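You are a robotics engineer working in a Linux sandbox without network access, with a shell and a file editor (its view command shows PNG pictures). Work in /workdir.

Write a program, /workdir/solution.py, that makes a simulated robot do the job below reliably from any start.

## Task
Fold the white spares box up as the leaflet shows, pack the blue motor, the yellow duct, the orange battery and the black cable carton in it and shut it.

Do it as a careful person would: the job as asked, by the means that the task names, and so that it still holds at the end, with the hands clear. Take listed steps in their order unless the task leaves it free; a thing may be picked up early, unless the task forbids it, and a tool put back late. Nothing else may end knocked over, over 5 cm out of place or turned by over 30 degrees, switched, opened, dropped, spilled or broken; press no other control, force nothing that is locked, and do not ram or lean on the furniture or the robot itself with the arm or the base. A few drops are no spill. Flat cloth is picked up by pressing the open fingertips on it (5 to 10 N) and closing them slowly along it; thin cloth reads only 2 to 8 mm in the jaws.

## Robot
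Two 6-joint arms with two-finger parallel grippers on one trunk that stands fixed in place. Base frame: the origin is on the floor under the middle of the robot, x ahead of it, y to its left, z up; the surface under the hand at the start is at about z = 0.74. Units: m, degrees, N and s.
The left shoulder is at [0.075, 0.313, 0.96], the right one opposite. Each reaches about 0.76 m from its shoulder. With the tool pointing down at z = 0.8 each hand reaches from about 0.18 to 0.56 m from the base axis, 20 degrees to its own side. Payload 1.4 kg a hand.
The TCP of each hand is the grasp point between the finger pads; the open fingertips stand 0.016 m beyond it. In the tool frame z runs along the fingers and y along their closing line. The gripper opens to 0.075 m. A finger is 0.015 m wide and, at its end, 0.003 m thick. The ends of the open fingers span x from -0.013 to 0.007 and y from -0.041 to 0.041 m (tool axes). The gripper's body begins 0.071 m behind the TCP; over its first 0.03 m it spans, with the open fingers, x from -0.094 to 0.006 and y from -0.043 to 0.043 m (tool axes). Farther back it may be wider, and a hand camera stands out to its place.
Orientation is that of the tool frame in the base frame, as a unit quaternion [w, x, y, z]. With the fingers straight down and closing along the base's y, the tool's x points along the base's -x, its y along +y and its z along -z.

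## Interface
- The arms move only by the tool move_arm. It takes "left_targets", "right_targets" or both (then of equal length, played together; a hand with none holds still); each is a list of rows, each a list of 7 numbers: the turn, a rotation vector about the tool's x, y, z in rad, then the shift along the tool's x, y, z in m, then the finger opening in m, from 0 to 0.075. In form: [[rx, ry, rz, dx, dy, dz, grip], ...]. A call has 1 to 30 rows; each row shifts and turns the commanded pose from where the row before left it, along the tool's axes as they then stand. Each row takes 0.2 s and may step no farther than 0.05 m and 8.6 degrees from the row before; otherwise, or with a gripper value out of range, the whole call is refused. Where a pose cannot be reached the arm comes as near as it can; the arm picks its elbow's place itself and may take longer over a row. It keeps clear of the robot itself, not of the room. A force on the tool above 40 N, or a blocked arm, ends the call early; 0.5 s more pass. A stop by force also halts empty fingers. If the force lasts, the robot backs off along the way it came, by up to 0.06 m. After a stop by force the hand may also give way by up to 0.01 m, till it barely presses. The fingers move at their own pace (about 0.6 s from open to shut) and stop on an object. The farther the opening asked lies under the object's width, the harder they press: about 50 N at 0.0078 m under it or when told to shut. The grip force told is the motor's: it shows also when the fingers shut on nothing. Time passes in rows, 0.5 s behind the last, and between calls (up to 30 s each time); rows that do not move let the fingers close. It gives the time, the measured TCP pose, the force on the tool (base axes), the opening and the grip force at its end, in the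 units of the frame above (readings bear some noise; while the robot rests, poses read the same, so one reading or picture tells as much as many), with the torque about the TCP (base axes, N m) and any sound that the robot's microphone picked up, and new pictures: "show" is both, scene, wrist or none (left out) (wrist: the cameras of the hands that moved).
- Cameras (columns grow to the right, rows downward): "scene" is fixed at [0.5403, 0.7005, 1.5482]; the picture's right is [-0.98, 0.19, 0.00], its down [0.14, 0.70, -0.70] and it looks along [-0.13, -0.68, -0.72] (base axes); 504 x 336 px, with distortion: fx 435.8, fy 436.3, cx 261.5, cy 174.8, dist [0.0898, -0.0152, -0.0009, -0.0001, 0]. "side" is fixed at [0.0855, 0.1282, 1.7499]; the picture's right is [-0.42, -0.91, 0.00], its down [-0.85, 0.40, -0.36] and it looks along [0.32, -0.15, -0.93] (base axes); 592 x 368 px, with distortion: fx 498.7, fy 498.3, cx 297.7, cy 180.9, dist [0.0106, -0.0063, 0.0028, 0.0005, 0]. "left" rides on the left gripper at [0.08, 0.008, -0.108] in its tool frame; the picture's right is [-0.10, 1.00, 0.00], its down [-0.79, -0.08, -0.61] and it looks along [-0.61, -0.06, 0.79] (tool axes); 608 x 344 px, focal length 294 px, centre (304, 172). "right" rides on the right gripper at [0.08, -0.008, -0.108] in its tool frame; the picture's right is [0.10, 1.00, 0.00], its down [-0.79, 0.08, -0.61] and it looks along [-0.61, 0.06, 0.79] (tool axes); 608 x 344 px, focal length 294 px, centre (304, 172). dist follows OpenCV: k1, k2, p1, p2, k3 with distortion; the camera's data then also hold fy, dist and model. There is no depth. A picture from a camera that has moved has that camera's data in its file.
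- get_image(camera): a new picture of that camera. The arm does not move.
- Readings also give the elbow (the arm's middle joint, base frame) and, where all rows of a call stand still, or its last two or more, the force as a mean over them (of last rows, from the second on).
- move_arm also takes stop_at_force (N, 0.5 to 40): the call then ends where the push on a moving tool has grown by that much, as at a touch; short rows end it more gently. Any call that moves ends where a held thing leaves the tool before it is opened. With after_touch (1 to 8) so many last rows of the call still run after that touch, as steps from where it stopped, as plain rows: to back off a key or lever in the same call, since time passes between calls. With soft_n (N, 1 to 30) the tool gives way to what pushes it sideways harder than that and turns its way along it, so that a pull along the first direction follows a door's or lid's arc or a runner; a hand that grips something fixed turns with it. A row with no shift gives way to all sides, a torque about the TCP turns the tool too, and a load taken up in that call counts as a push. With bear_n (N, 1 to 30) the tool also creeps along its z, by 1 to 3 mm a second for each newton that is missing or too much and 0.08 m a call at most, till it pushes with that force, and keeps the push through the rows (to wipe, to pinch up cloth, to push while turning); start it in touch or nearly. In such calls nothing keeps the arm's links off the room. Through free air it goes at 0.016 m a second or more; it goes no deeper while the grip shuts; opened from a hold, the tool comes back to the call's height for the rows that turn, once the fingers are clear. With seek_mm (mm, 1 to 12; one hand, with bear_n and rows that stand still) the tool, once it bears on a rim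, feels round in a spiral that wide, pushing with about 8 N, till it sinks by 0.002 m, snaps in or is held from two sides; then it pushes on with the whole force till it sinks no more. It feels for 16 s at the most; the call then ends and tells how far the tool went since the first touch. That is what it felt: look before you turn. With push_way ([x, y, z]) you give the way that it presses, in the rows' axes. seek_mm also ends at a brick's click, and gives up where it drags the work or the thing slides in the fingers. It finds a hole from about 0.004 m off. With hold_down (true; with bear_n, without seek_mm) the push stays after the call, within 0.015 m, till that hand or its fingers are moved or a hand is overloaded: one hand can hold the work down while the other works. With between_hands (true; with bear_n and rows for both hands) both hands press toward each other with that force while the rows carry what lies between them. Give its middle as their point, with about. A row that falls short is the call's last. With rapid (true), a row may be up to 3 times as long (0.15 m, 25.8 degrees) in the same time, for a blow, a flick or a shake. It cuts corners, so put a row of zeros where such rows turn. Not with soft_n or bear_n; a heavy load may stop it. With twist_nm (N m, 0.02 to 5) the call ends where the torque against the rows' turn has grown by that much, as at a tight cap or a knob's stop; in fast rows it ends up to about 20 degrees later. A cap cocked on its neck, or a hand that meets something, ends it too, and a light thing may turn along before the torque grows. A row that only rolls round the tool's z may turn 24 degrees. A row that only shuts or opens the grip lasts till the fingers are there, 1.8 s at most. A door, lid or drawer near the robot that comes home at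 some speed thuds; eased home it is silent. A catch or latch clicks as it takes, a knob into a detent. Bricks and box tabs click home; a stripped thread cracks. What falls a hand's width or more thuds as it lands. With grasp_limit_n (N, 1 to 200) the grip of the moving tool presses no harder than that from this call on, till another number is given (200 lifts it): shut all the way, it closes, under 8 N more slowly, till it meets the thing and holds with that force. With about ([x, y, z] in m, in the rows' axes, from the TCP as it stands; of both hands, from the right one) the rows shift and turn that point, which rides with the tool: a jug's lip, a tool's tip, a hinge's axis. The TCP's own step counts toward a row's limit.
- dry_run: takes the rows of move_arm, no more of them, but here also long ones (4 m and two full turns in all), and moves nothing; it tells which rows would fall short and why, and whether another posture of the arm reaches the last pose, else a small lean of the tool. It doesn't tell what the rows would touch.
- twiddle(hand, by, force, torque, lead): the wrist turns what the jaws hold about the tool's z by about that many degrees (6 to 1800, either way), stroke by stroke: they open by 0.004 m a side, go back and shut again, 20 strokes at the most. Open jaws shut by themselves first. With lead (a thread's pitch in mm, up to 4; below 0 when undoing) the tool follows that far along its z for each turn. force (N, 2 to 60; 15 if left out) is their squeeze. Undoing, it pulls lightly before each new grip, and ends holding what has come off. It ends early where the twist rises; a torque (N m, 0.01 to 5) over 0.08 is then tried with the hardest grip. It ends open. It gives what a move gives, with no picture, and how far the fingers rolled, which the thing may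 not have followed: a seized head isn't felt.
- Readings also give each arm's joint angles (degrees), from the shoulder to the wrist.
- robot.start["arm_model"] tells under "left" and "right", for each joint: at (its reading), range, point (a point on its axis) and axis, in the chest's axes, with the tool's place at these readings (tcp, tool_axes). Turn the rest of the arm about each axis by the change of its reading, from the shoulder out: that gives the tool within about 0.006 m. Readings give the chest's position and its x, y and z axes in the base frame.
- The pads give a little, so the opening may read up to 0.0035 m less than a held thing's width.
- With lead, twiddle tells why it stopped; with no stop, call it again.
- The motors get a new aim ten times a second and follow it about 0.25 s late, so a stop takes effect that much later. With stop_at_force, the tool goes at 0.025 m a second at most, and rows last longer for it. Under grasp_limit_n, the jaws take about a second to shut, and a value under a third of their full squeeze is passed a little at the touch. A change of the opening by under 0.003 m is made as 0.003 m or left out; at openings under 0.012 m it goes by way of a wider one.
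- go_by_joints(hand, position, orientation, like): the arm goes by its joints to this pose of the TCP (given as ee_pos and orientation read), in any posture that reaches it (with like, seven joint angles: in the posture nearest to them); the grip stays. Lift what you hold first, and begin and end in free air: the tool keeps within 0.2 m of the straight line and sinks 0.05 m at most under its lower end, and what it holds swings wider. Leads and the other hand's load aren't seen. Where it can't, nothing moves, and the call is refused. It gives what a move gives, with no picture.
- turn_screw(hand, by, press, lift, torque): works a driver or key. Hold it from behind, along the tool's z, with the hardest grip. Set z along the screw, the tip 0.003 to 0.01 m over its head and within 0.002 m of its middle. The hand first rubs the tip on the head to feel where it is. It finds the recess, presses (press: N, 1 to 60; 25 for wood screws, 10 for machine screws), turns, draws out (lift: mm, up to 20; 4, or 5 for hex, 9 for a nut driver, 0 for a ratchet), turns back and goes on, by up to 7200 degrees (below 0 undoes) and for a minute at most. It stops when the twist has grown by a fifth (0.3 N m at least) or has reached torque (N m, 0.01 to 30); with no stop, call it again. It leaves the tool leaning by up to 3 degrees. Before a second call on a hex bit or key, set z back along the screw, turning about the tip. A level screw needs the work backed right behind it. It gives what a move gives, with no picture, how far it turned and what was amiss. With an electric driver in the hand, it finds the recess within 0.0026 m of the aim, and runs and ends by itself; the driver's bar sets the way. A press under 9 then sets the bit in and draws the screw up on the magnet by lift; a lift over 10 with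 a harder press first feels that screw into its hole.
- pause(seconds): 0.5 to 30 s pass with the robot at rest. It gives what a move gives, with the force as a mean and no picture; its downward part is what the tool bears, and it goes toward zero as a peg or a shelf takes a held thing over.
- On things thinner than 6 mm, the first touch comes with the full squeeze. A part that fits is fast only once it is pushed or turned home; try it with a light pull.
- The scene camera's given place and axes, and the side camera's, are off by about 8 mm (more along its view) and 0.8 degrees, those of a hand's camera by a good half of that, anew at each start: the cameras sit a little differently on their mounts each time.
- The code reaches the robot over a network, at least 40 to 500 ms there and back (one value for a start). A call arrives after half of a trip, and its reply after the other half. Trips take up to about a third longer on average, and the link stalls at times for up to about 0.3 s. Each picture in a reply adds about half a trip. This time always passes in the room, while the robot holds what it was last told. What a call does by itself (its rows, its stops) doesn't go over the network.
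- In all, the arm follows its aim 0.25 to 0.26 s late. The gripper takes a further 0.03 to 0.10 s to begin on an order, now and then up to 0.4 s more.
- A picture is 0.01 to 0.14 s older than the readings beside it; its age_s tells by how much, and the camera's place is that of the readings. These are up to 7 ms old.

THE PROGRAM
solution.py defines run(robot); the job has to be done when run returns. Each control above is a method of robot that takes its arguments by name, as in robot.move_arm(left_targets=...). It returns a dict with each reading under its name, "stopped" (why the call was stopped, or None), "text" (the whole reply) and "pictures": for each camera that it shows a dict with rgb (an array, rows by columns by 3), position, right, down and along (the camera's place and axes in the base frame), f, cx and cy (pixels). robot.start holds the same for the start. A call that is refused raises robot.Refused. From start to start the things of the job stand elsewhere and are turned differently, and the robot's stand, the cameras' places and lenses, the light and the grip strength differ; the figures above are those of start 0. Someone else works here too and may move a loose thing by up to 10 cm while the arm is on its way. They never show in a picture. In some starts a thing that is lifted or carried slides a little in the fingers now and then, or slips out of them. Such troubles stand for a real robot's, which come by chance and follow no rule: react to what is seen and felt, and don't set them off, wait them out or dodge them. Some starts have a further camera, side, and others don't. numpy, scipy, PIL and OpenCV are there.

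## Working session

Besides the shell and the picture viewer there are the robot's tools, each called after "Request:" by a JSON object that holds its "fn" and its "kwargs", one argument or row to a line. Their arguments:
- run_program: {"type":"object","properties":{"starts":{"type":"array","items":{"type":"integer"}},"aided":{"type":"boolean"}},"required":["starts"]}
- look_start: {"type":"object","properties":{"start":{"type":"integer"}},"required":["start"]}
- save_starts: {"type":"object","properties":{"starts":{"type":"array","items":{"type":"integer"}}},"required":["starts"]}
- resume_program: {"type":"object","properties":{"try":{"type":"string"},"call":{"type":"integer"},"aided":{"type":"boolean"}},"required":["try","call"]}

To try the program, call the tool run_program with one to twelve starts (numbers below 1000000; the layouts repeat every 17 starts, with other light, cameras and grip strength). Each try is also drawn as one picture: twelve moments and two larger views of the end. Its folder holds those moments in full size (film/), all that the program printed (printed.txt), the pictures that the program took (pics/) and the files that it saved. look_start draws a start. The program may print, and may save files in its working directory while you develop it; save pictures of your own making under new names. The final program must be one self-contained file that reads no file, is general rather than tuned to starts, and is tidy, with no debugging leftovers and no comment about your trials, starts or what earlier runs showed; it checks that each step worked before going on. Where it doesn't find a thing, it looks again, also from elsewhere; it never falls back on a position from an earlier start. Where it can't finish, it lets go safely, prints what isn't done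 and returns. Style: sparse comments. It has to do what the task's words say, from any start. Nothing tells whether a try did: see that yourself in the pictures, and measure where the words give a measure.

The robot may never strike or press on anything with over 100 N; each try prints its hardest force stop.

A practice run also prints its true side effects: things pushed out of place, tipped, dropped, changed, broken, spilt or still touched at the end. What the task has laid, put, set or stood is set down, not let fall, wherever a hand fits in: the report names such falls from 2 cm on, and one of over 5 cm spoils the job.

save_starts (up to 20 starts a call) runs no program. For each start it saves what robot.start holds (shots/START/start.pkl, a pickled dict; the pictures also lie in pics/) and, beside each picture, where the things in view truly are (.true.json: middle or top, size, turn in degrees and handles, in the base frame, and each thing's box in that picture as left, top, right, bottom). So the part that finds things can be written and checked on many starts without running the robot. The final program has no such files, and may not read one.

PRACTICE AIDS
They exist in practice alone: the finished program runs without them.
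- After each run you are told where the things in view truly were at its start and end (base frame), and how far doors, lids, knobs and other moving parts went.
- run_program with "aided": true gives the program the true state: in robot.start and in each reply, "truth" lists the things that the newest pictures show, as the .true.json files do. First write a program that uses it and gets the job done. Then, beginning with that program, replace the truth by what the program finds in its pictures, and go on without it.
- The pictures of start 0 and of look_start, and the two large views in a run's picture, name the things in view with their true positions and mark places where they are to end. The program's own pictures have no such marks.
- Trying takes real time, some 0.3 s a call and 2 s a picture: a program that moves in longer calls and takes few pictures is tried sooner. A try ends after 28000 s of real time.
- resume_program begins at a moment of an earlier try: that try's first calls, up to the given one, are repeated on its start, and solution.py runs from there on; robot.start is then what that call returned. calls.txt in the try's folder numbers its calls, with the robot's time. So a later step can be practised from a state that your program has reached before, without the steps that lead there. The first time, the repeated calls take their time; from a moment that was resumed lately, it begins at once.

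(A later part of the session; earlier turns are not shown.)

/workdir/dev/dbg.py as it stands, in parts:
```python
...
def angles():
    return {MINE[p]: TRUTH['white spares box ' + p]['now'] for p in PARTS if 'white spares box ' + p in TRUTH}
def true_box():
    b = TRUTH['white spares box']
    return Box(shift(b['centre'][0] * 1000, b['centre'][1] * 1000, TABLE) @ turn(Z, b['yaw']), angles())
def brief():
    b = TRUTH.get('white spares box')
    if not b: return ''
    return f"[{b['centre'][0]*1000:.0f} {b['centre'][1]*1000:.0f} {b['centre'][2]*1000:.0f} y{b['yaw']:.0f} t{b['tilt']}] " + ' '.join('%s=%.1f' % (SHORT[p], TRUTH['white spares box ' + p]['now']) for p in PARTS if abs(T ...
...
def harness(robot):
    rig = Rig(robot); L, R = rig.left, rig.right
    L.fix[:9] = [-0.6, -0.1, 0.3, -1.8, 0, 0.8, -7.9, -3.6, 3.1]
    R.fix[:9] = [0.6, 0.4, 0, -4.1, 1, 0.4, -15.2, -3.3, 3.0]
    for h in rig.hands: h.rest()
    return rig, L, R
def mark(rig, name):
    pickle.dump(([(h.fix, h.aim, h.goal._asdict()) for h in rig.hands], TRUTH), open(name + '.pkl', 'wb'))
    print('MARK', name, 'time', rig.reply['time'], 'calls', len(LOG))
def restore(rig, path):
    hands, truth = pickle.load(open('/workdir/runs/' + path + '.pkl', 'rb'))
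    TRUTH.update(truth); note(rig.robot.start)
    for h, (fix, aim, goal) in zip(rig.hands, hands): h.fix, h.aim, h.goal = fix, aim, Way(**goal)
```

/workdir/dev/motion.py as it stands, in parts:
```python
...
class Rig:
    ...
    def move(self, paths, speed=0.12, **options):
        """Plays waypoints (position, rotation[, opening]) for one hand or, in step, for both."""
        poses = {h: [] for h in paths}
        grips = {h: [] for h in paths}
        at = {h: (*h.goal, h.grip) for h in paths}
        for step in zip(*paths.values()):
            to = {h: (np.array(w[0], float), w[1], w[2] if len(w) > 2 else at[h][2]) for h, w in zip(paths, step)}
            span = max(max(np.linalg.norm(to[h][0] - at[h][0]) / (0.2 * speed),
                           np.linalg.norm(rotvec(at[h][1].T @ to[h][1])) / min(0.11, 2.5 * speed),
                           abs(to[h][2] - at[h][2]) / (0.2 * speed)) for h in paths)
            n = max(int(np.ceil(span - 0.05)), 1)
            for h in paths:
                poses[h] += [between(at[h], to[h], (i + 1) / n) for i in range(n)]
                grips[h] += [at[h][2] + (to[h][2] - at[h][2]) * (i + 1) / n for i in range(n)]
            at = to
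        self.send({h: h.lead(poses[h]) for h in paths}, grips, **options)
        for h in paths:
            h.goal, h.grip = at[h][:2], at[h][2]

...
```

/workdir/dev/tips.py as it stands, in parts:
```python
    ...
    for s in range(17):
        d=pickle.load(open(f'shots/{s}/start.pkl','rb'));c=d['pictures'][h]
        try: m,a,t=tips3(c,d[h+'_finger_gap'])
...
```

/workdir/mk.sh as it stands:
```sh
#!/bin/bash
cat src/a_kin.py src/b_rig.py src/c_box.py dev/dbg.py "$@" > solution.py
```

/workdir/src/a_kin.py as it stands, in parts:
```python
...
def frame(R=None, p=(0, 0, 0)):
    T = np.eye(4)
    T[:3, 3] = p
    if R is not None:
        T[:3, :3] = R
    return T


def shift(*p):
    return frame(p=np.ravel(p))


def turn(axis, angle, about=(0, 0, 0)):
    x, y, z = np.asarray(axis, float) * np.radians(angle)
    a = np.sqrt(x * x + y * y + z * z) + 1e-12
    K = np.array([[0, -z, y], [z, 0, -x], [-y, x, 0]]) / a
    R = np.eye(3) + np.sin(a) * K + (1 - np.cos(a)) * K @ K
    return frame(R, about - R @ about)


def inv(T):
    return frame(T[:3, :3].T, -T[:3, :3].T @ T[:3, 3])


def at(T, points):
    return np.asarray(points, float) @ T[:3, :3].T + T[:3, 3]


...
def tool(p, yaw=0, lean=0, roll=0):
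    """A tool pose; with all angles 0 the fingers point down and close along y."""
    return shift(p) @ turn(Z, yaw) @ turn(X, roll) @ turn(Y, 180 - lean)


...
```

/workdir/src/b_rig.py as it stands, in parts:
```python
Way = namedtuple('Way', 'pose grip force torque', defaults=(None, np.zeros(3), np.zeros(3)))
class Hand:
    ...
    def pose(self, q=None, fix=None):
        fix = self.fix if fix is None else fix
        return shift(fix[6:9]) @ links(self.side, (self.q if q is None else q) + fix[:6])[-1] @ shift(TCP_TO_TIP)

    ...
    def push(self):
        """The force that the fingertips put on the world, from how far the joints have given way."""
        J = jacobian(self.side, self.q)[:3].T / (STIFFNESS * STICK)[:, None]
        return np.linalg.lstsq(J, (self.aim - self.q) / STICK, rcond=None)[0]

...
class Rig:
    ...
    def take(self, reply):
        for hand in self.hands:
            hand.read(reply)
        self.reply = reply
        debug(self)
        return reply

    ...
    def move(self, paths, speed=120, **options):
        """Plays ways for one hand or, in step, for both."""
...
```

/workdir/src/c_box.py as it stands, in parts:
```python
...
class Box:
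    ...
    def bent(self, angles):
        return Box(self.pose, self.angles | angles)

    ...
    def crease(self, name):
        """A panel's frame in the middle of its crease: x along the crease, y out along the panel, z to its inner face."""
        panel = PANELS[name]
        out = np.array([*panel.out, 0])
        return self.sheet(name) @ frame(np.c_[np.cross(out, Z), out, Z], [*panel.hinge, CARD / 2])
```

Request:
{"fn": "run_program", "kwargs": {
  "starts": [13],
  "aided": true
}}

```text
start 13: the program crashed; ended at 151 s after 80 calls; force stops 0; side effects: kit box left side is still touched; picture: runs/013_start13/film.png
truly, at the start (base frame, m): white spares box middle [0.365, 0.034, 0.741], turned -98.0 degrees; blue motor middle [0.445, 0.357, 0.754], turned -2.0 degrees; white spares box inside top [0.367, 0.034, 0.743], turned -98.0 degrees; yellow duct middle [0.388, 0.245, 0.753], turned -75.0 degrees; orange battery middle [0.396, -0.182, 0.75], turned -99.0 degrees; black cable carton middle [0.605, -0.148, 0.749], turned 174.0 degrees; white spares box right side middle [0.347, -0.087, 0.741], turned to 0.0 degrees (shut 90.0, open 0.0); white spares box right front ear middle [0.267, -0.075, 0.741], turned to -0.0 degrees (shut 90.0, open 0.0); white spares box left front ear middle [0.302, 0.166, 0.741], turned to -0.0 degrees (shut 90.0, open 0.0); white spares box left side middle [0.383, 0.155, 0.741], turned to 0.0 degrees (shut 90.0, open 0.0); white spares box right back ear middle [0.426, -0.098, 0.741], turned to 0.0 degrees (shut 90.0, open 0.0); white spares box front wall middle [0.286, 0.045, 0.741], turned to -0.0 degrees (shut 90.0, open 0.0); white spares box left back ear middle [0.461, 0.143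, 0.741], turned to 0.0 degrees (shut 90.0, open 0.0); white spares box wall top middle [0.263, 0.049, 0.741], turned to -0.0 degrees (shut 90.0, open 0.0); white spares box inner wall middle [0.239, 0.052, 0.741], turned to -0.0 degrees (shut 90.0, open 0.0); white spares box back wall middle [0.444, 0.022, 0.741], turned to -0.0 degrees (shut 90.0, open 0.0)
truly, at the end (base frame, m): white spares box middle [0.351, 0.0, 0.742], turned -101.0 degrees; blue motor middle [0.445, 0.357, 0.754], turned -2.0 degrees; white spares box inside top [0.352, 0.0, 0.743], turned -101.0 degrees; yellow duct middle [0.384, 0.239, 0.753], turned -72.0 degrees; orange battery middle [0.396, -0.186, 0.75], turned -100.0 degrees; black cable carton middle [0.605, -0.148, 0.749], turned 174.0 degrees; white spares box left side middle [0.371, 0.107, 0.761], turned to 69.8 degrees (shut 90.0, open 0.0); white spares box left back ear middle [0.449, 0.093, 0.761], turned to -1.1 degrees (shut 90.0, open 0.0); white spares box left front ear middle [0.291, 0.123, 0.76], turned to -1.2 degrees (shut 90.0, open 0.0); white spares box front wall middle [0.272, 0.015, 0.742], turned to 0.2 degrees (shut 90.0, open 0.0); white spares box back wall middle [0.429, -0.015, 0.742], turned to 0.0 degrees (shut 90.0, open 0.0); white spares box right side middle [0.328, -0.12, 0.742], turned to 0.5 degrees (shut 90.0, open 0.0); white spares box wall top middle [0.249, 0.02, 0.742], turned to -0.0 degrees (shut 90.0, open 0.0); white spares box right back ear middle [0.406, -0.134, 0.742], turned to 0.5 degrees (shut 90.0, open 0.0); white spares box left lid wing middle [0.526, 0.081, 0.742], turned to 1.3 degrees (shut 90.0, open 0.0); white spares box right front ear middle [0.248, -0.104,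 0.742], turned to 0.4 degrees (shut 90.0, open 0.0)
truly, parts that move: white spares box right side turns from 90 (shut) to 0 (open) degrees: 0 at the start, -0.1 to 4.5 on the way, 0.5 at the end; white spares box right front ear turns from 90 (shut) to 0 (open) degrees: -0 at the start, -0 to 0.4 on the way, 0.4 at the end; white spares box left front ear turns from 90 (shut) to 0 (open) degrees: -0 at the start, -1.2 to 0.2 on the way, -1.2 at the end; white spares box left side turns from 90 (shut) to 0 (open) degrees: 0 at the start, -0.1 to 135.5 on the way, 69.8 at the end; white spares box right back ear turns from 90 (shut) to 0 (open) degrees: 0 at the start, -0.1 to 0.5 on the way, 0.5 at the end; white spares box front wall turns from 90 (shut) to 0 (open) degrees: -0 at the start, -0 to 2 on the way, 0.2 at the end; white spares box left back ear turns from 90 (shut) to 0 (open) degrees: 0 at the start, -1.1 to 0.4 on the way, -1.1 at the end; white spares box wall top turns from 90 (shut) to 0 (open) degrees: -0 at the start, -0 to -0 on the way, -0 at the end
8.0 LW=1.5
MARK a time 28.8 calls 17
press [45.5 -2.1 -0.2] [ -0.8   0.6 -24.9] [-0.2 -1.6 25.5]
[-143.4    2.8    3.2] [-0.2 -3.5 -3.1] [365 34 741 y-98 t0] LS=8.0 LW=1.5
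15 [-135.1   -0.8   11.2] [-0.5 -2.   1. ] [365 34 741 y-98 t0] LS=17.0 LW=1.5
25 [-132.2   -0.7   17.6] [-0.6 -2.9  2.2] [365 34 741 y-98 t0] LS=26.3 LW=1.5
35 [-130.3   -0.4   21.4] [-0.8 -3.7  1.7] [365 34 741 y-98 t0] LS=32.1 LW=1.5
45 [-127.4   -0.3   25.3] [-0.7 -4.8  0.9] [365 34 741 y-98 t0] LS=38.5 LW=1.5
55 [-122.3    0.1   31.1] [-0.6 -5.1  0.7] [365 34 741 y-98 t0] LS=49.7 LW=1.5
65 [-117.     0.2   34.3] [-0.8 -5.3  0.3] [365 34 741 y-98 t0] LS=58.6 LW=1.5
75 [-111.4    0.6   35.3] [-0.5 -5.7 -0.6] [365 34 741 y-98 t0] LS=67.4 LW=1.5
[-135.7    0.2   16.7] [ 0.6 -0.3  0.6] [365 34 741 y-98 t0] LS=31.8 LW=1.5
[365 34 741 y-98 t0] LS=31.8 LW=1.4
MARK b time 55.3 calls 37
90 gap 2.0 [-101.8   -0.4   29.9] [  0.4   2.  -11. ] [365 26 741 y-98 t0] LS=87.4 LW=1.4
   -> [363 22 741 y-98 t0] LS=42.5 LW=1.4
90 gap 2.2 [-99.6   0.8  19.4] [ 0.   1.2 -5.3] [362 24 742 y-98 t0] LS=89.5 LW=1.4
   -> [361 22 742 y-98 t0] LS=52.0 LW=1.4
105 gap 2.2 [-94.9   1.1  22. ] [ 0.2  0.9 -3.7] [360 24 742 y-99 t0] LS=104.5 LW=1.4
   -> [357 18 741 y-99 t0] LS=55.7 LW=1.4
120 gap 2.2 [-90.9  -0.8  18.7] [ 0.4  0.3 -2.6] [355 20 741 y-100 t0] LS=119.7 LW=1.4
   -> [353 11 741 y-100 t0] LS=62.2 LW=1.4
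135 gap 2.2 [-89.3  -5.3  14.2] [ 0.8 -1.6 -1.6] [354 14 741 y-101 t0] LS=135.5 LW=1.4
   -> [352 -1 741 y-100 t0] LS=70.0 LF=-1.2 LB=-1.1 LW=1.4
Traceback (most recent call last):
  File "solution.py", line 337, in run
    main(robot)
    ~~~~^^^^^^^
  File "solution.py", line 397, in main
    rig.move({L:[pinch(b,18,0,4,180*np.clip((b-a)/25,-1,1)) for b in np.linspace(a,to,9)]},60);print(to,'gap %.1f'%g,loc(L),L.push(),brief())
    ~~~~~~~~^^^^^^^^^^^^^^^^^^^^^^^^^^^^^^^^^^^^^^^^^^^^^^^^^^^^^^^^^^^^^^^^^^^^^^^^^^^^^^^^^^
  File "solution.py", line 243, in move
    done = self.send({h: h.lead(w[1:]) for h, w in ways.items()},
                         ~~~~~~^^^^^^^
  File "solution.py", line 182, in lead
    raise Trouble(f'the {self.name} hand cannot reach {way.pose[:3, 3].round()} {q.round()}')
<run_path>.Trouble: the left hand cannot reach [367.  86. 754.] [ 47.  77.  45.  90. 125.  45.]
```

```bash
cd /workdir && head -12 runs/013_start13/printed.txt; cat > dev/e2.py <<'EOF'
def main(robot):
    rig=Rig(robot);L,R=rig.left,rig.right;restore(rig,'013_start13/b')
    box=true_box();B=box.pose
    loc=lambda h,pt=(0,0,0):at(inv(true_box().pose)@h.pose(),pt)
    def press(h,x,y,f=22,**k):
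        T=lambda z:B@tool((x,y,z),90,**k)
        rig.move({h:[Way(T(60),0),T(8)]});rig.move({h:[T(2),Way(T(3),0,-f*Z)]},60)
    press(R,135,0,20,roll=30)
    def pinch(a,r,g,f=0,m=0,z=0):
        C=box.bent({'left side':a}).crease('left side')
        return Way(B@tool(at(inv(B)@C,(0,r,z)),90,0,a-90),g,-f*Z,m*C[:3,0])
    def hold(t):
        while t>0: rig.take(robot.pause(seconds=min(t,30)));t-=30
    import time
    for to,wait in ((90,0),(90,5),(90,10),(90,30),(90,60),(90,180),(125,0),(125,60)):
        box=true_box();B=box.pose;a=box.angles['left side'];t0=time.time()
        rig.move({L:[pinch(a,55,30),pinch(a,22,30)]},80)
        rig.move({L:[pinch(a,22,0),pinch(a,22,0)]+[pinch(b,22,0,2,5.5*(b-a)) for b in np.linspace(a,to,6)]},80);m=angles()['left side']
        hold(wait)
        rig.move({L:[pinch(b,22,0,2,5.5*(b-a)) for b in np.linspace(to,a+3,6)]+[pinch(a+3,22,30),pinch(a+3,55,30)]},80);x=angles()['left side']
        hold(20);print(to,wait,'max',m,'rest',x,'later',angles()['left side'],brief(),time.time()-t0)
    a=angles()['left side']
    rig.move({R:[Way(R.goal.pose),shift(0,-60,60)@R.goal.pose]})
    def shove(a,f):
        C=box.bent({'left side':a}).crease('left side')
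        return Way(B@tool(at(inv(B)@C,(0,30,-3.5)),90,0,np.interp(a,[90,180],[-25,0])),0,f*C[:3,2])
    rig.move({L:[Way(shove(40,0).pose@shift(0,0,-40),0),shove(40,0),shove(a,0)]})
    press(R,135,0,30,roll=30)
    for b in (100,120,140,160,175):
        rig.move({L:[shove(b,(b-max(a,0.55*b))*5.5/30)]},50);print(b,loc(L),L.push(),brief())
    for wait,f in ((0,18),(0,30),(30,18),(120,18)):
        rig.move({L:[shove(175,f)]},50);hold(wait);print(brief(),L.push())
        rig.move({L:[shove(b,max(b-110,0)*5.5/30) for b in (160,140,120,100,80)]},50);print(wait,f,'->',brief());hold(10);print(brief())
        rig.move({L:[shove(b,max(b-110,0)*5.5/30) for b in (100,120,140,160)]},50)
EOF
./mk.sh dev/e2.py
```

```text
press [-117.9   -3.6    2.6] [ -0.4  -0.4 -22.8] [-0.9  1.1 21.7]
[151.6   1.3  -1.2]
[138.7   1.2   0.3] [ 0.   5.1 -3.1] [365 34 742 y-98 t0] 
2 [138.5   1.3   6.1] [0.5 3.9 2.7] [365 34 744 y-98 t1] LS=1.3
10 [137.    1.5  42.1] [0.9 4.6 1.7] [365 36 758 y-98 t10] LS=9.5 RS=1.9 FW=0.8 BW=2.4
20 [130.6   1.   80.3] [0.6 4.2 2.1] [366 39 774 y-98 t19] LS=18.4 RS=3.7 FW=1.6 BW=4.5
30 [121.2   2.9 117. ] [ 0.2  4.6 -1.4] [367 46 789 y-99 t28] LS=27.7 RS=4.5 FW=2.0 BW=6.9
38 [ 66.6   2.  142.7] [0.2 0.9 0.5] [365 34 746 y-98 t3] LS=2.8 LW=1.5
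10 [104.5   7.9  45.4] [-0.   0.4 -0.7] [365 34 746 y-98 t3] LS=2.8 LW=1.5
[365 34 742 y-98 t0] LS=8.0 LW=1.5
MARK a time 28.8 calls 17
press [45.5 -2.1 -0.2] [ -0.8   0.6 -24.9] [-0.2 -1.6 25.5]
```

Request:
{"fn": "resume_program", "kwargs": {
  "try": "013_start13",
  "call": 37,
  "aided": true
}}

```text
start 13: the program ran to its end; ended at 888 s after 77 calls; force stops 0; side effects: kit box right side is still touched; kit box left side is still touched; picture: runs/014_start13/film.png
truly, at the start (base frame, m): white spares box middle [0.365, 0.034, 0.741], turned -98.0 degrees; blue motor middle [0.445, 0.357, 0.754], turned -2.0 degrees; white spares box inside top [0.367, 0.034, 0.743], turned -98.0 degrees; yellow duct middle [0.388, 0.245, 0.753], turned -75.0 degrees; orange battery middle [0.396, -0.182, 0.75], turned -99.0 degrees; black cable carton middle [0.605, -0.148, 0.749], turned 174.0 degrees; white spares box right side middle [0.347, -0.087, 0.741], turned to 0.0 degrees (shut 90.0, open 0.0); white spares box right front ear middle [0.267, -0.075, 0.741], turned to -0.0 degrees (shut 90.0, open 0.0); white spares box left front ear middle [0.302, 0.166, 0.741], turned to -0.0 degrees (shut 90.0, open 0.0); white spares box left side middle [0.383, 0.155, 0.741], turned to 0.0 degrees (shut 90.0, open 0.0); white spares box right back ear middle [0.426, -0.098, 0.741], turned to 0.0 degrees (shut 90.0, open 0.0); white spares box front wall middle [0.286, 0.045, 0.741], turned to -0.0 degrees (shut 90.0, open 0.0); white spares box left back ear middle [0.461, 0.143, 0.741], turned to 0.0 degrees (shut 90.0, open 0.0); white spares box wall top middle [0.263, 0.049, 0.741], turned to -0.0 degrees (shut 90.0, open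 0.0); white spares box inner wall middle [0.239, 0.052, 0.741], turned to -0.0 degrees (shut 90.0, open 0.0); white spares box back wall middle [0.444, 0.022, 0.741], turned to -0.0 degrees (shut 90.0, open 0.0)
truly, at the end (base frame, m): white spares box middle [0.372, 0.036, 0.741], turned -101.0 degrees; blue motor middle [0.445, 0.357, 0.754], turned -2.0 degrees; white spares box inside top [0.373, 0.035, 0.743], turned -101.0 degrees; yellow duct middle [0.385, 0.232, 0.753], turned -83.0 degrees; orange battery middle [0.396, -0.182, 0.75], turned -99.0 degrees; black cable carton middle [0.605, -0.148, 0.749], turned 174.0 degrees; white spares box left side middle [0.387, 0.117, 0.751], turned to 153.4 degrees (shut 90.0, open 0.0); white spares box right side middle [0.349, -0.085, 0.741], turned to -0.2 degrees (shut 90.0, open 0.0); white spares box left front ear middle [0.317, 0.139, 0.768], turned to -49.7 degrees (shut 90.0, open 0.0); white spares box left back ear middle [0.458, 0.112, 0.767], turned to -50.0 degrees (shut 90.0, open 0.0); white spares box right front ear middle [0.269, -0.07, 0.742], turned to 1.0 degrees (shut 90.0, open 0.0); white spares box right back ear middle [0.427, -0.099, 0.742], turned to 1.3 degrees (shut 90.0, open 0.0); white spares box front wall middle [0.293, 0.05, 0.742], turned to 0.1 degrees (shut 90.0, open 0.0); white spares box back wall middle [0.45, 0.021, 0.742], turned to 0.1 degrees (shut 90.0, open 0.0); white spares box wall top middle [0.27, 0.054, 0.742], turned to -0.1 degrees (shut 90.0, open 0.0); white spares box inner wall middle [0.247, 0.059, 0.742], turned to -0.0 degrees (shut 90.0, open 0.0)
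truly, parts that move: white spares box right side turns from 90 (shut) to 0 (open) degrees: 0 at the start, -0.2 to 4.5 on the way, -0.2 at the end; white spares box right front ear turns from 90 (shut) to 0 (open) degrees: -0 at the start, -0 to 1 on the way, 1 at the end; white spares box left front ear turns from 90 (shut) to 0 (open) degrees: -0 at the start, -76.9 to 0.2 on the way, -49.7 at the end; white spares box left side turns from 90 (shut) to 0 (open) degrees: 0 at the start, -0.1 to 162 on the way, 153.4 at the end; white spares box right back ear turns from 90 (shut) to 0 (open) degrees: 0 at the start, -0.1 to 1.3 on the way, 1.3 at the end; white spares box front wall turns from 90 (shut) to 0 (open) degrees: -0 at the start, -0 to 2 on the way, 0.1 at the end; white spares box left back ear turns from 90 (shut) to 0 (open) degrees: 0 at the start, -77.4 to 0.4 on the way, -50 at the end; white spares box wall top turns from 90 (shut) to 0 (open) degrees: -0 at the start, -0.1 to -0 on the way, -0.1 at the end
90 0 max 89.2 rest 38.0 later 38.0 [365 34 741 y-99 t0] LS=38.0 LW=1.4 50.703394174575806
90 5 max 89.1 rest 40.7 later 40.7 [366 34 741 y-99 t0] LS=40.7 LW=1.3 59.23822903633118
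90 10 max 89.7 rest 44.2 later 44.2 [367 35 741 y-99 t0] LS=44.2 LW=1.3 73.17918825149536
90 30 max 89.3 rest 47.8 later 47.8 [368 35 741 y-99 t0] LS=47.8 LW=1.2 101.30965971946716
90 60 max 89.5 rest 51.6 later 51.6 [369 35 741 y-100 t0] LS=51.6 LW=1.1 173.08724665641785
90 180 max 89.8 rest 52.5 later 52.4 [370 36 741 y-100 t0] LS=52.4 RB=0.9 LW=0.9 423.58483052253723
125 0 max 124.4 rest 55.7 later 55.7 [370 36 741 y-100 t0] LS=55.7 RF=0.8 RB=0.9 LW=0.9 51.38252878189087
125 60 max 124.9 rest 59.8 later 59.9 [371 36 741 y-101 t0] LS=59.9 RF=0.8 RB=0.9 LW=0.8 175.0711362361908
100 [-82.5  -5.1  31.9] [-0.5 -2.7  1. ] [371 36 742 y-101 t0] LS=123.0 RF=0.8 RB=0.9 LW=0.8
120 [-72.9  -5.4  28.8] [-0.9 -4.3 -3. ] [371 36 741 y-101 t0] LS=137.2 LF=-1.8 RF=0.8 LB=-1.9 RB=0.9 LW=0.8
140 [-71.1  -5.3  26.6] [ -1.2  -6.  -11.7] [371 36 741 y-101 t0] LS=140.2 LF=-5.7 RF=0.8 LB=-5.8 RB=0.9 LW=0.8
160 [-70.1  -5.2  24. ] [ -0.6  -4.3 -18.2] [371 36 741 y-101 t0] LS=143.7 LF=-13.3 RF=0.8 LB=-13.4 RB=0.9 LW=0.8
175 [-71.   -5.1  22.2] [ -0.1  -1.6 -22.6] [371 36 741 y-101 t0] LS=146.4 LF=-19.9 RF=0.8 LB=-20.1 RB=0.9 LW=0.8
[371 36 741 y-101 t0] LS=148.5 LF=-25.9 RF=0.8 LB=-26.1 RB=1.0 LW=0.8 [ -0.2  -1.8 -25.7]
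0 18 -> [371 36 741 y-101 t0] LS=85.9 LF=-10.8 RF=0.8 LB=-11.1 RB=1.0 LW=0.8
[371 36 741 y-101 t0] LS=85.5 LF=-10.8 RF=0.8 LB=-11.1 RB=1.0 LW=0.8
[371 36 741 y-101 t0] LS=149.3 LF=-28.1 RF=0.8 LB=-28.2 RB=1.0 LW=0.8 [ -1.   -2.9 -34.2]
0 30 -> [371 36 741 y-101 t0] LS=87.9 LF=-13.5 RF=0.8 LB=-13.8 RB=1.0 LW=0.8
[371 36 741 y-101 t0] LS=87.7 LF=-13.5 RF=0.8 LB=-13.8 RB=1.1 LW=0.8
[371 36 741 y-101 t0] LS=162.0 LF=-76.9 RF=0.9 LB=-77.4 RB=1.1 LW=0.8 [ -0.5  -2.2 -21.8]
30 18 -> [371 36 741 y-101 t0] LS=97.1 LF=-44.1 RF=0.9 LB=-44.4 RB=1.1 LW=0.8
[371 36 741 y-101 t0] LS=97.0 LF=-44.1 RF=0.9 LB=-44.4 RB=1.1 LW=0.8
[372 35 741 y-101 t0] LS=161.9 LF=-76.9 RF=1.0 LB=-77.3 RB=1.3 LW=0.8 [ -0.5  -2.3 -21.8]
120 18 -> [372 35 741 y-101 t0] LS=97.3 LF=-44.1 RF=1.0 LB=-44.4 RB=1.3 LW=0.8
[372 36 741 y-101 t0] LS=97.0 LF=-44.1 RF=1.0 LB=-44.4 RB=1.3 LW=0.8
```

```bash
cd /workdir && for d in runs/004_start13 runs/004_start14 runs/011_start13 runs/013_start13; do echo $d; tail -1 $d/calls.txt; stat -c '%y %n' $d/solution.py $d/calls.txt $d/film.png $d/log.pkl $d/a.pkl $d/b.pkl 2>/dev/null; ls -l --time-style=full-iso $d/pics | awk '{print $7,$9}' | sed -n '2p;12p;$p'; done
```

```text
runs/004_start13
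144 168.1 s move_arm
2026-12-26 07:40:16.996887185 +0000 runs/004_start13/solution.py
1970-01-01 00:00:00.000000000 +0000 runs/004_start13/calls.txt
1970-01-01 00:00:00.000000000 +0000 runs/004_start13/film.png
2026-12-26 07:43:42.853922597 +0000 runs/004_start13/log.pkl
00:00:00.000000000 000_left.json
00:00:00.000000000 009_right.json
00:00:00.000000000 164_left.png
runs/004_start14
144 158.4 s move_arm
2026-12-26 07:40:19.490131449 +0000 runs/004_start14/solution.py
1970-01-01 00:00:00.000000000 +0000 runs/004_start14/calls.txt
1970-01-01 00:00:00.000000000 +0000 runs/004_start14/film.png
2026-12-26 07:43:42.285922573 +0000 runs/004_start14/log.pkl
00:00:00.000000000 000_left.json
00:00:00.000000000 009_right.json
00:00:00.000000000 164_left.png
runs/011_start13
39 92.0 s pause
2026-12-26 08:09:34.756315152 +0000 runs/011_start13/solution.py
1970-01-01 00:00:00.000000000 +0000 runs/011_start13/calls.txt
1970-01-01 00:00:00.000000000 +0000 runs/011_start13/film.png
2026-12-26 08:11:48.819596641 +0000 runs/011_start13/log.pkl
00:00:00.000000000 000_left.json
00:00:00.000000000 037_scene.json
00:00:00.000000000 037_scene.png
runs/013_start13
80 151.3 s move_arm
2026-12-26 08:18:43.830947750 +0000 runs/013_start13/solution.py
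1970-01-01 00:00:00.000000000 +0000 runs/013_start13/calls.txt
1970-01-01 00:00:00.000000000 +0000 runs/013_start13/film.png
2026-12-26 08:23:28.090023202 +0000 runs/013_start13/log.pkl
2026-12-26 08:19:39.469963286 +0000 runs/013_start13/a.pkl
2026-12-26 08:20:27.137466731 +0000 runs/013_start13/b.pkl
00:00:00.000000000 000_left.json
00:00:00.000000000 000_side.png
```

View /workdir/runs/014_start13/film.png

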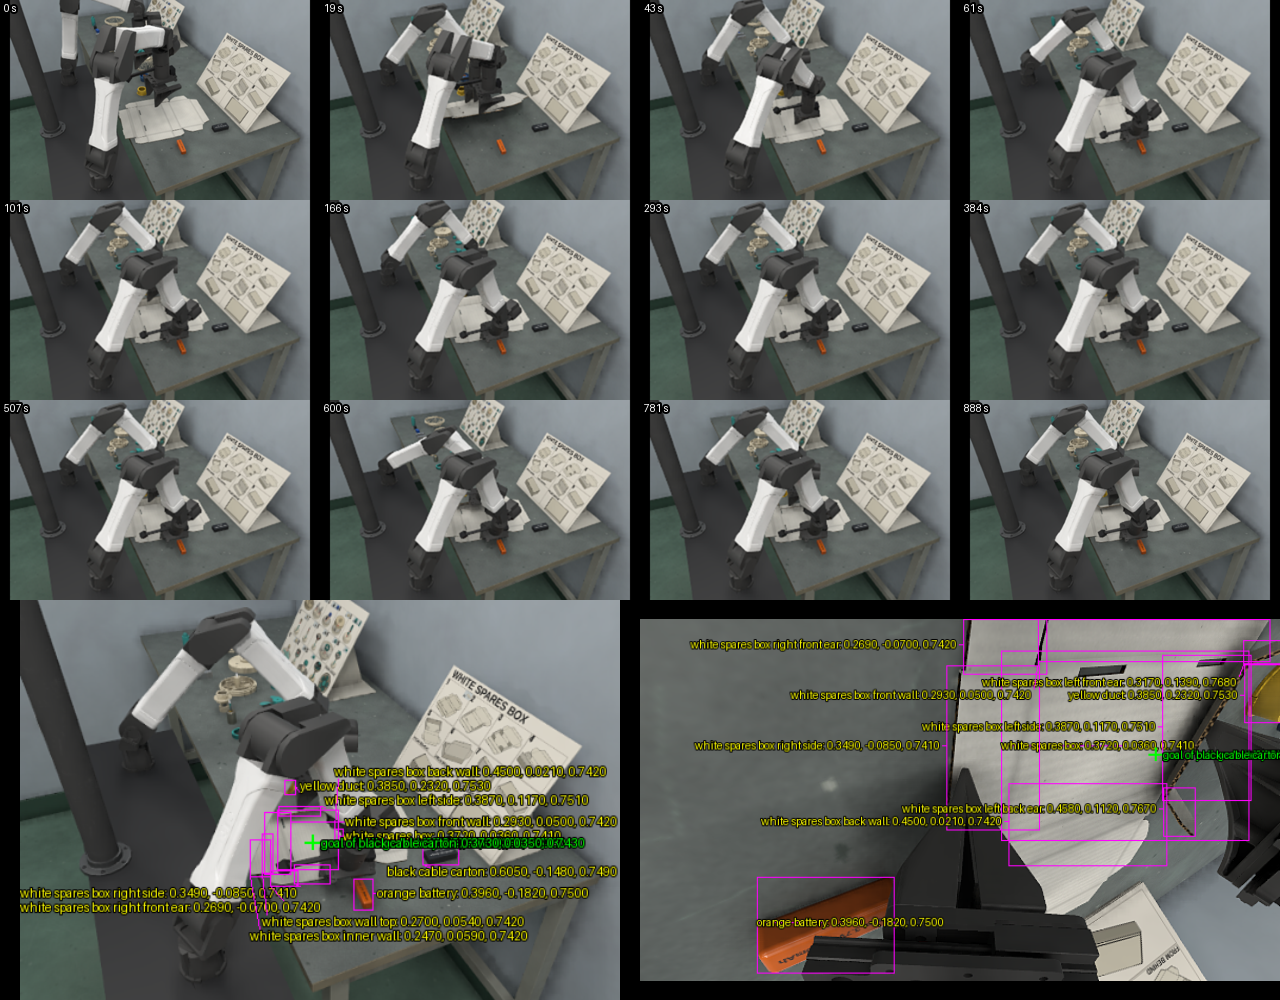

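```bash
cd /workdir && cat > dev/lib.py <<'EOF'

def moment(name, angle, rest=0):
    length = {'side': 112, 'ear': 36, 'wing': 96, 'flap': 183}.get(name.split()[-1], 200)
    return length * (0.18 + 0.047 * (angle - max(rest, 0.55 * (angle - 10))))

def finger(box, name, angle, r, z, slant, gap, s, along=0, inward=0, across=0, down=0):
    """One fingertip's pad edge at a point of the panel's crease frame."""
    flat = box.bent({name: 0}).crease(name)
    C = box.bent({name: angle}).crease(name)
    R = flat[:3, :3] @ turn(X, -slant)[:3, :3] @ np.diag([s, -s, -1])
    pad = np.array([0, -s * gap / 2, 0])
    F = C[:3, :3] @ [0, -inward, across] - down * flat[:3, 2]
    return Way(frame(R, at(C, (along, r, z))) @ shift(-pad), gap, F, np.cross(R @ pad, F))

def press(rig, h, T, f):
    rig.move({h: [Way(shift(0, 0, 60) @ T, 0), shift(0, 0, 8) @ T]}, 200)
    rig.move({h: [T, Way(T, 0, -f * Z)]}, 60)

def lift(rig, h, dz=60):
    rig.move({h: [Way(h.goal.pose), shift(0, 0, dz) @ h.goal.pose]}, 150)
EOF
cat > dev/e3.py <<'EOF'
def main(robot):
    rig,L,R=harness(robot)
    box=true_box();B=box.pose;n='right side';s=1
    loc=lambda h,s=1:at(inv(B)@h.pose(),(0,-s*h.gap/2,0))
    press(rig,L,B@tool((-45,0,2),90,0,-20),32)
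    f=lambda *a,**k:finger(box,n,*a,s=s,**k)
    g=30
    print(f(0,50,-1.5,10,g).pose)
    rig.move({R:[Way(shift(0,0,40)@f(0,50,-1.5,10,g).pose,g),f(0,50,5,10,g),f(0,50,-1.5,10,g,down=7)]},100);print(loc(R))
    N=9
    rig.move({R:[f(0,41,-1.5,10,g,down=5,inward=4),f(0,38,-1.5,10,g,down=4,inward=N)]},30);print(loc(R),R.push(),brief())
    for a in (5,10,15,20,25,30,35):
        rig.move({R:[f(a,38,-1.5,10,g,inward=N,across=moment(n,a)/41.5)]},30);print(a,loc(R),R.push(),brief())
        if a>7 and angles()[n]<4: break
    rig.move({R:[f(10,38,-1.5,10,g,inward=4),f(10,40,-1.5,10,g),f(10,52,-1.5,20,g)]},30);print(loc(R),brief())
    if angles()[n]<3: return
    rig.move({R:[f(0,52,-1.5,35,g,down=4),f(0,34,-1.5,35,g,down=2,inward=2)]},40);print(loc(R),brief())
    sl=lambda a:np.interp(a,[70,150],[35,10])
    zz=lambda a:np.interp(a,[90,150],[-1.5,-4])
    for a in (15,30,45,60,75,90,105,120,135,150):
        rig.move({R:[f(a,32,zz(a),sl(a),g,across=moment(n,a)/32+np.interp(a,[135,150],[0,10]))]},50);print(a,loc(R),R.push(),brief())
    rig.take(robot.pause(seconds=4));print(brief())
    rig.move({R:[f(a,32,zz(a),sl(a),g,across=max(a-87,0)*5.3/32) for a in (135,120,105,90,80)]+[f(80,60,-1.5,10,g)]},60);print(brief())
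    mark(rig,'a')
    def pinch(a,r,g,m=0):
        C=box.bent({n:a}).crease(n)
        return Way(B@tool(at(inv(B)@C,(0,r,0)),90,0,90-a),g,0*Z,m*C[:3,0])
    for d in (-5,-10,-20):
        a=angles()[n];to=a+d
        rig.move({R:[pinch(a,55,30),pinch(a,24,30),pinch(a,24,0),pinch(a,24,0),pinch(to,24,0,5*d)]},100);m=angles()[n]
        rig.move({R:[pinch(to,24,30),pinch(to,55,30)]},100);print('from',a,'forced',m,'rest',angles()[n])
    a=angles()[n];to=100
    rig.move({R:[pinch(a,55,30),pinch(a,24,30),pinch(a,24,0),pinch(a,24,0),pinch(to,24,0,150)]},100);m=angles()[n]
    rig.move({R:[pinch(85,24,0,50),pinch(70,24,40),pinch(70,55,40)]},100);print('from',a,'forced',m,'rest',angles()[n])
EOF
./mk.sh dev/lib.py dev/e3.py
```

```text
(no output)
```

Request:
{"fn": "run_program", "kwargs": {
  "starts": [13],
  "aided": true
}}

```text
start 13: the program crashed; ended at 37 s after 25 calls; force stops 1, the hardest at 40 N; side effects: kit box is still touched; picture: runs/015_start13/film.png
truly, at the start (base frame, m): white spares box middle [0.365, 0.034, 0.741], turned -98.0 degrees; blue motor middle [0.445, 0.357, 0.754], turned -2.0 degrees; white spares box inside top [0.367, 0.034, 0.743], turned -98.0 degrees; yellow duct middle [0.388, 0.245, 0.753], turned -75.0 degrees; orange battery middle [0.396, -0.182, 0.75], turned -99.0 degrees; black cable carton middle [0.605, -0.148, 0.749], turned 174.0 degrees; white spares box right side middle [0.347, -0.087, 0.741], turned to 0.0 degrees (shut 90.0, open 0.0); white spares box right front ear middle [0.267, -0.075, 0.741], turned to -0.0 degrees (shut 90.0, open 0.0); white spares box left front ear middle [0.302, 0.166, 0.741], turned to -0.0 degrees (shut 90.0, open 0.0); white spares box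 left side middle [0.383, 0.155, 0.741], turned to 0.0 degrees (shut 90.0, open 0.0); white spares box right back ear middle [0.426, -0.098, 0.741], turned to 0.0 degrees (shut 90.0, open 0.0); white spares box front wall middle [0.286, 0.045, 0.741], turned to -0.0 degrees (shut 90.0, open 0.0); white spares box left back ear middle [0.461, 0.143, 0.741], turned to 0.0 degrees (shut 90.0, open 0.0); white spares box wall top middle [0.263, 0.049, 0.741], turned to -0.0 degrees (shut 90.0, open 0.0); white spares box inner wall middle [0.239, 0.052, 0.741], turned to -0.0 degrees (shut 90.0, open 0.0); white spares box back wall middle [0.444, 0.022, 0.741], turned to -0.0 degrees (shut 90.0, open 0.0)
truly, at the end (base frame, m): white spares box middle [0.365, 0.034, 0.741], turned -98.0 degrees; blue motor middle [0.445, 0.357, 0.754], turned -2.0 degrees; white spares box inside top [0.367, 0.033, 0.743], turned -98.0 degrees; yellow duct middle [0.388, 0.245, 0.753], turned -75.0 degrees; orange battery middle [0.396, -0.182, 0.75], turned -99.0 degrees; black cable carton middle [0.605, -0.148, 0.749], turned 174.0 degrees; white spares box left side middle [0.383, 0.154, 0.742], turned to 0.1 degrees (shut 90.0, open 0.0); white spares box right side middle [0.348, -0.087, 0.743], turned to 3.7 degrees (shut 90.0, open 0.0); white spares box front wall middle [0.286, 0.045, 0.742], turned to 0.0 degrees (shut 90.0, open 0.0); white spares box left front ear middle [0.302, 0.166, 0.742], turned to 0.0 degrees (shut 90.0, open 0.0); white spares box back wall middle [0.444, 0.022, 0.742], turned to 0.0 degrees (shut 90.0, open 0.0); white spares box wall top middle [0.263, 0.049, 0.742], turned to -0.0 degrees (shut 90.0, open 0.0); white spares box right front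 ear middle [0.267, -0.075, 0.743], turned to 0.0 degrees (shut 90.0, open 0.0); white spares box left back ear middle [0.461, 0.143, 0.742], turned to 0.1 degrees (shut 90.0, open 0.0); white spares box right back ear middle [0.426, -0.098, 0.743], turned to 0.1 degrees (shut 90.0, open 0.0); white spares box inner wall middle [0.239, 0.052, 0.742], turned to -0.0 degrees (shut 90.0, open 0.0)
truly, parts that move: white spares box right side turns from 90 (shut) to 0 (open) degrees: 0 at the start, 0 to 18.7 on the way, 3.7 at the end; white spares box right front ear turns from 90 (shut) to 0 (open) degrees: -0 at the start, -0 to -0 on the way, 0 at the end; white spares box left front ear turns from 90 (shut) to 0 (open) degrees: -0 at the start, -0 to -0 on the way, 0 at the end; white spares box left side turns from 90 (shut) to 0 (open) degrees: 0 at the start, 0 to 0.1 on the way, 0.1 at the end; white spares box right back ear turns from 90 (shut) to 0 (open) degrees: 0 at the start, 0 to 0.1 on the way, 0.1 at the end; white spares box front wall turns from 90 (shut) to 0 (open) degrees: -0 at the start, -0 to -0 on the way, 0 at the end; white spares box left back ear turns from 90 (shut) to 0 (open) degrees: 0 at the start, 0 to 0.1 on the way, 0.1 at the end; white spares box wall top turns from 90 (shut) to 0 (open) degrees: -0 at the start, -0 to -0 on the way, -0 at the end
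 1. ]]
[156.3  -4.5  -1.3]
[137.9  -3.2  -0.2] [ 1.   8.9 -5.3] [365 34 741 y-98 t0] 
5 [137.8  -3.1   1.5] [1.4 7.7 2.4] [365 34 741 y-98 t0] RS=2.0
10 [137.6  -3.    4.7] [1.4 7.8 2.1] [365 34 741 y-98 t0] RS=6.4
15 [137.2  -2.9   5.9] [1.4 7.7 2.5] [365 34 741 y-98 t0] RS=8.1
20 [137.   -3.1   7.6] [1.3 7.6 2.5] [365 34 741 y-98 t0] RS=10.6
25 [136.8  -2.8   9. ] [1.4 7.8 2.8] [365 34 741 y-98 t0] RS=12.6
30 [136.6  -2.9  11.1] [1.3 7.7 3.3] [365 34 741 y-98 t0] RS=15.2
35 [135.5  -2.8  13.4] [1.5 8.  2.8] [365 34 741 y-98 t0] RS=18.7
[154.   -0.9   9. ] [365 34 741 y-98 t0] RS=3.6
  ! stopped stopped in row 7 (right hand): the force on the tool passed its limit at 40 N (the readings are from after the stop); the commanded pose is now the me
[147.5  -0.6   0.2] [365 33 741 y-98 t0] RS=3.6
15 [125.2   3.4  18. ] [0.1 0.9 0.3] [365 34 741 y-98 t0] RS=3.7
30 [117.2   4.8  30.9] [-0.4  0.5  0.4] [365 34 741 y-98 t0] RS=3.7
45 [105.1   7.7  41.2] [-0.2  0.7 -0.2] [365 34 741 y-98 t0] RS=3.7
60 [92.7  8.9 50.5] [-0.1  0.6  0.3] [365 34 741 y-98 t0] RS=3.7
75 [77.1  8.6 58.1] [ 0.1  0.4 -0.4] [365 34 741 y-98 t0] RS=3.7
90 [62.9  9.8 56.7] [-0.4  0.7 -1.7] [365 34 741 y-98 t0] RS=3.7
105 [52.1  9.5 50.3] [-0.5  0.1 -0.9] [365 34 741 y-98 t0] RS=3.7
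120 [46.2  8.9 38.3] [-0.3  0.7 -1.6] [365 34 741 y-98 t0] RS=3.7
135 [45.   9.1 23. ] [-0.6  0.5 -2.2] [365 34 741 y-98 t0] RS=3.7
150 [32.5  9.5  3.7] [ 0.1  2.6 -6.1] [365 34 741 y-98 t0] RS=3.7
[365 34 741 y-98 t0] RS=3.7
[365 34 741 y-98 t0] RS=3.7
MARK a time 36.8 calls 25
Traceback (most recent call last):
  File "solution.py", line 337, in run
    main(robot)
    ~~~~^^^^^^^
  File "solution.py", line 402, in main
    rig.move({R:[pinch(a,55,30),pinch(a,24,30),pinch(a,24,0),pinch(a,24,0),pinch(to,24,0,5*d)]},100);m=angles()[n]
    ~~~~~~~~^^^^^^^^^^^^^^^^^^^^^^^^^^^^^^^^^^^^^^^^^^^^^^^^^^^^^^^^^^^^^^^^^^^^^^^^^^^^^^^^^^^^^^^^
  File "solution.py", line 243, in move
    done = self.send({h: h.lead(w[1:]) for h, w in ways.items()},
                         ~~~~~~^^^^^^^
  File "solution.py", line 182, in lead
    raise Trouble(f'the {self.name} hand cannot reach {way.pose[:3, 3].round()} {q.round()}')
<run_path>.Trouble: the right hand cannot reach [348. -90. 743.] [  4.  76. 124. -90.  12.  74.]
```

```bash
cd /workdir && cat > dev/top.py <<'EOF'
import pickle,cv2,numpy as np,json,glob
tiles=[]
S=0.36
xs=np.arange(900,50,-1/S);ys=np.arange(620,-620,-1/S)
Yg,Xg=np.meshgrid(ys,xs);P=np.stack([Xg,Yg,740+0*Xg],-1).reshape(-1,3)/1000
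for s in range(17):
    st=pickle.load(open(f'shots/{s}/start.pkl','rb'));out=None
    cams=[st['pictures'][n] for n in ('side','scene') if n in st['pictures']]
    cams.sort(key=lambda c:c['along'][2])
    for c in cams:
        d=(P-c['position'])@np.array([c['right'],c['down'],c['along']]).T
        K=np.array([[c['f'],0,c['cx']],[0,c.get('fy',c['f']),c['cy']],[0,0,1]])
        uv=cv2.projectPoints(d,np.zeros(3),np.zeros(3),K,np.array(c.get('dist',[0]*5),float))[0].reshape(*Xg.shape,2).astype(np.float32)
        I=cv2.remap(c['rgb'],uv[...,0],uv[...,1],cv2.INTER_LINEAR)
        out=I if out is None else np.where((out.sum(2)==0)[...,None],I,out)
    out=np.ascontiguousarray(out[...,::-1])
    px=lambda x,y:(int((620-y)*S),int((900-x)*S))
    for x in (200,400,600): cv2.line(out,px(x,620),px(x,-620),(0,255,255),1)
    for y in (-400,0,400): cv2.line(out,px(900,y),px(50,y),(0,255,255),1)
    cv2.putText(out,f'{s} '+('2' if len(cams)>1 else '1'),(4,20),0,0.7,(0,0,255),2)
    tiles.append(out)
tiles+=[tiles[0]*0]*3
cv2.imwrite('v/top.png',np.vstack([np.hstack(tiles[i:i+4]) for i in range(0,20,4)]))
EOF
python3 dev/top.py
```

```text
(no output)
```

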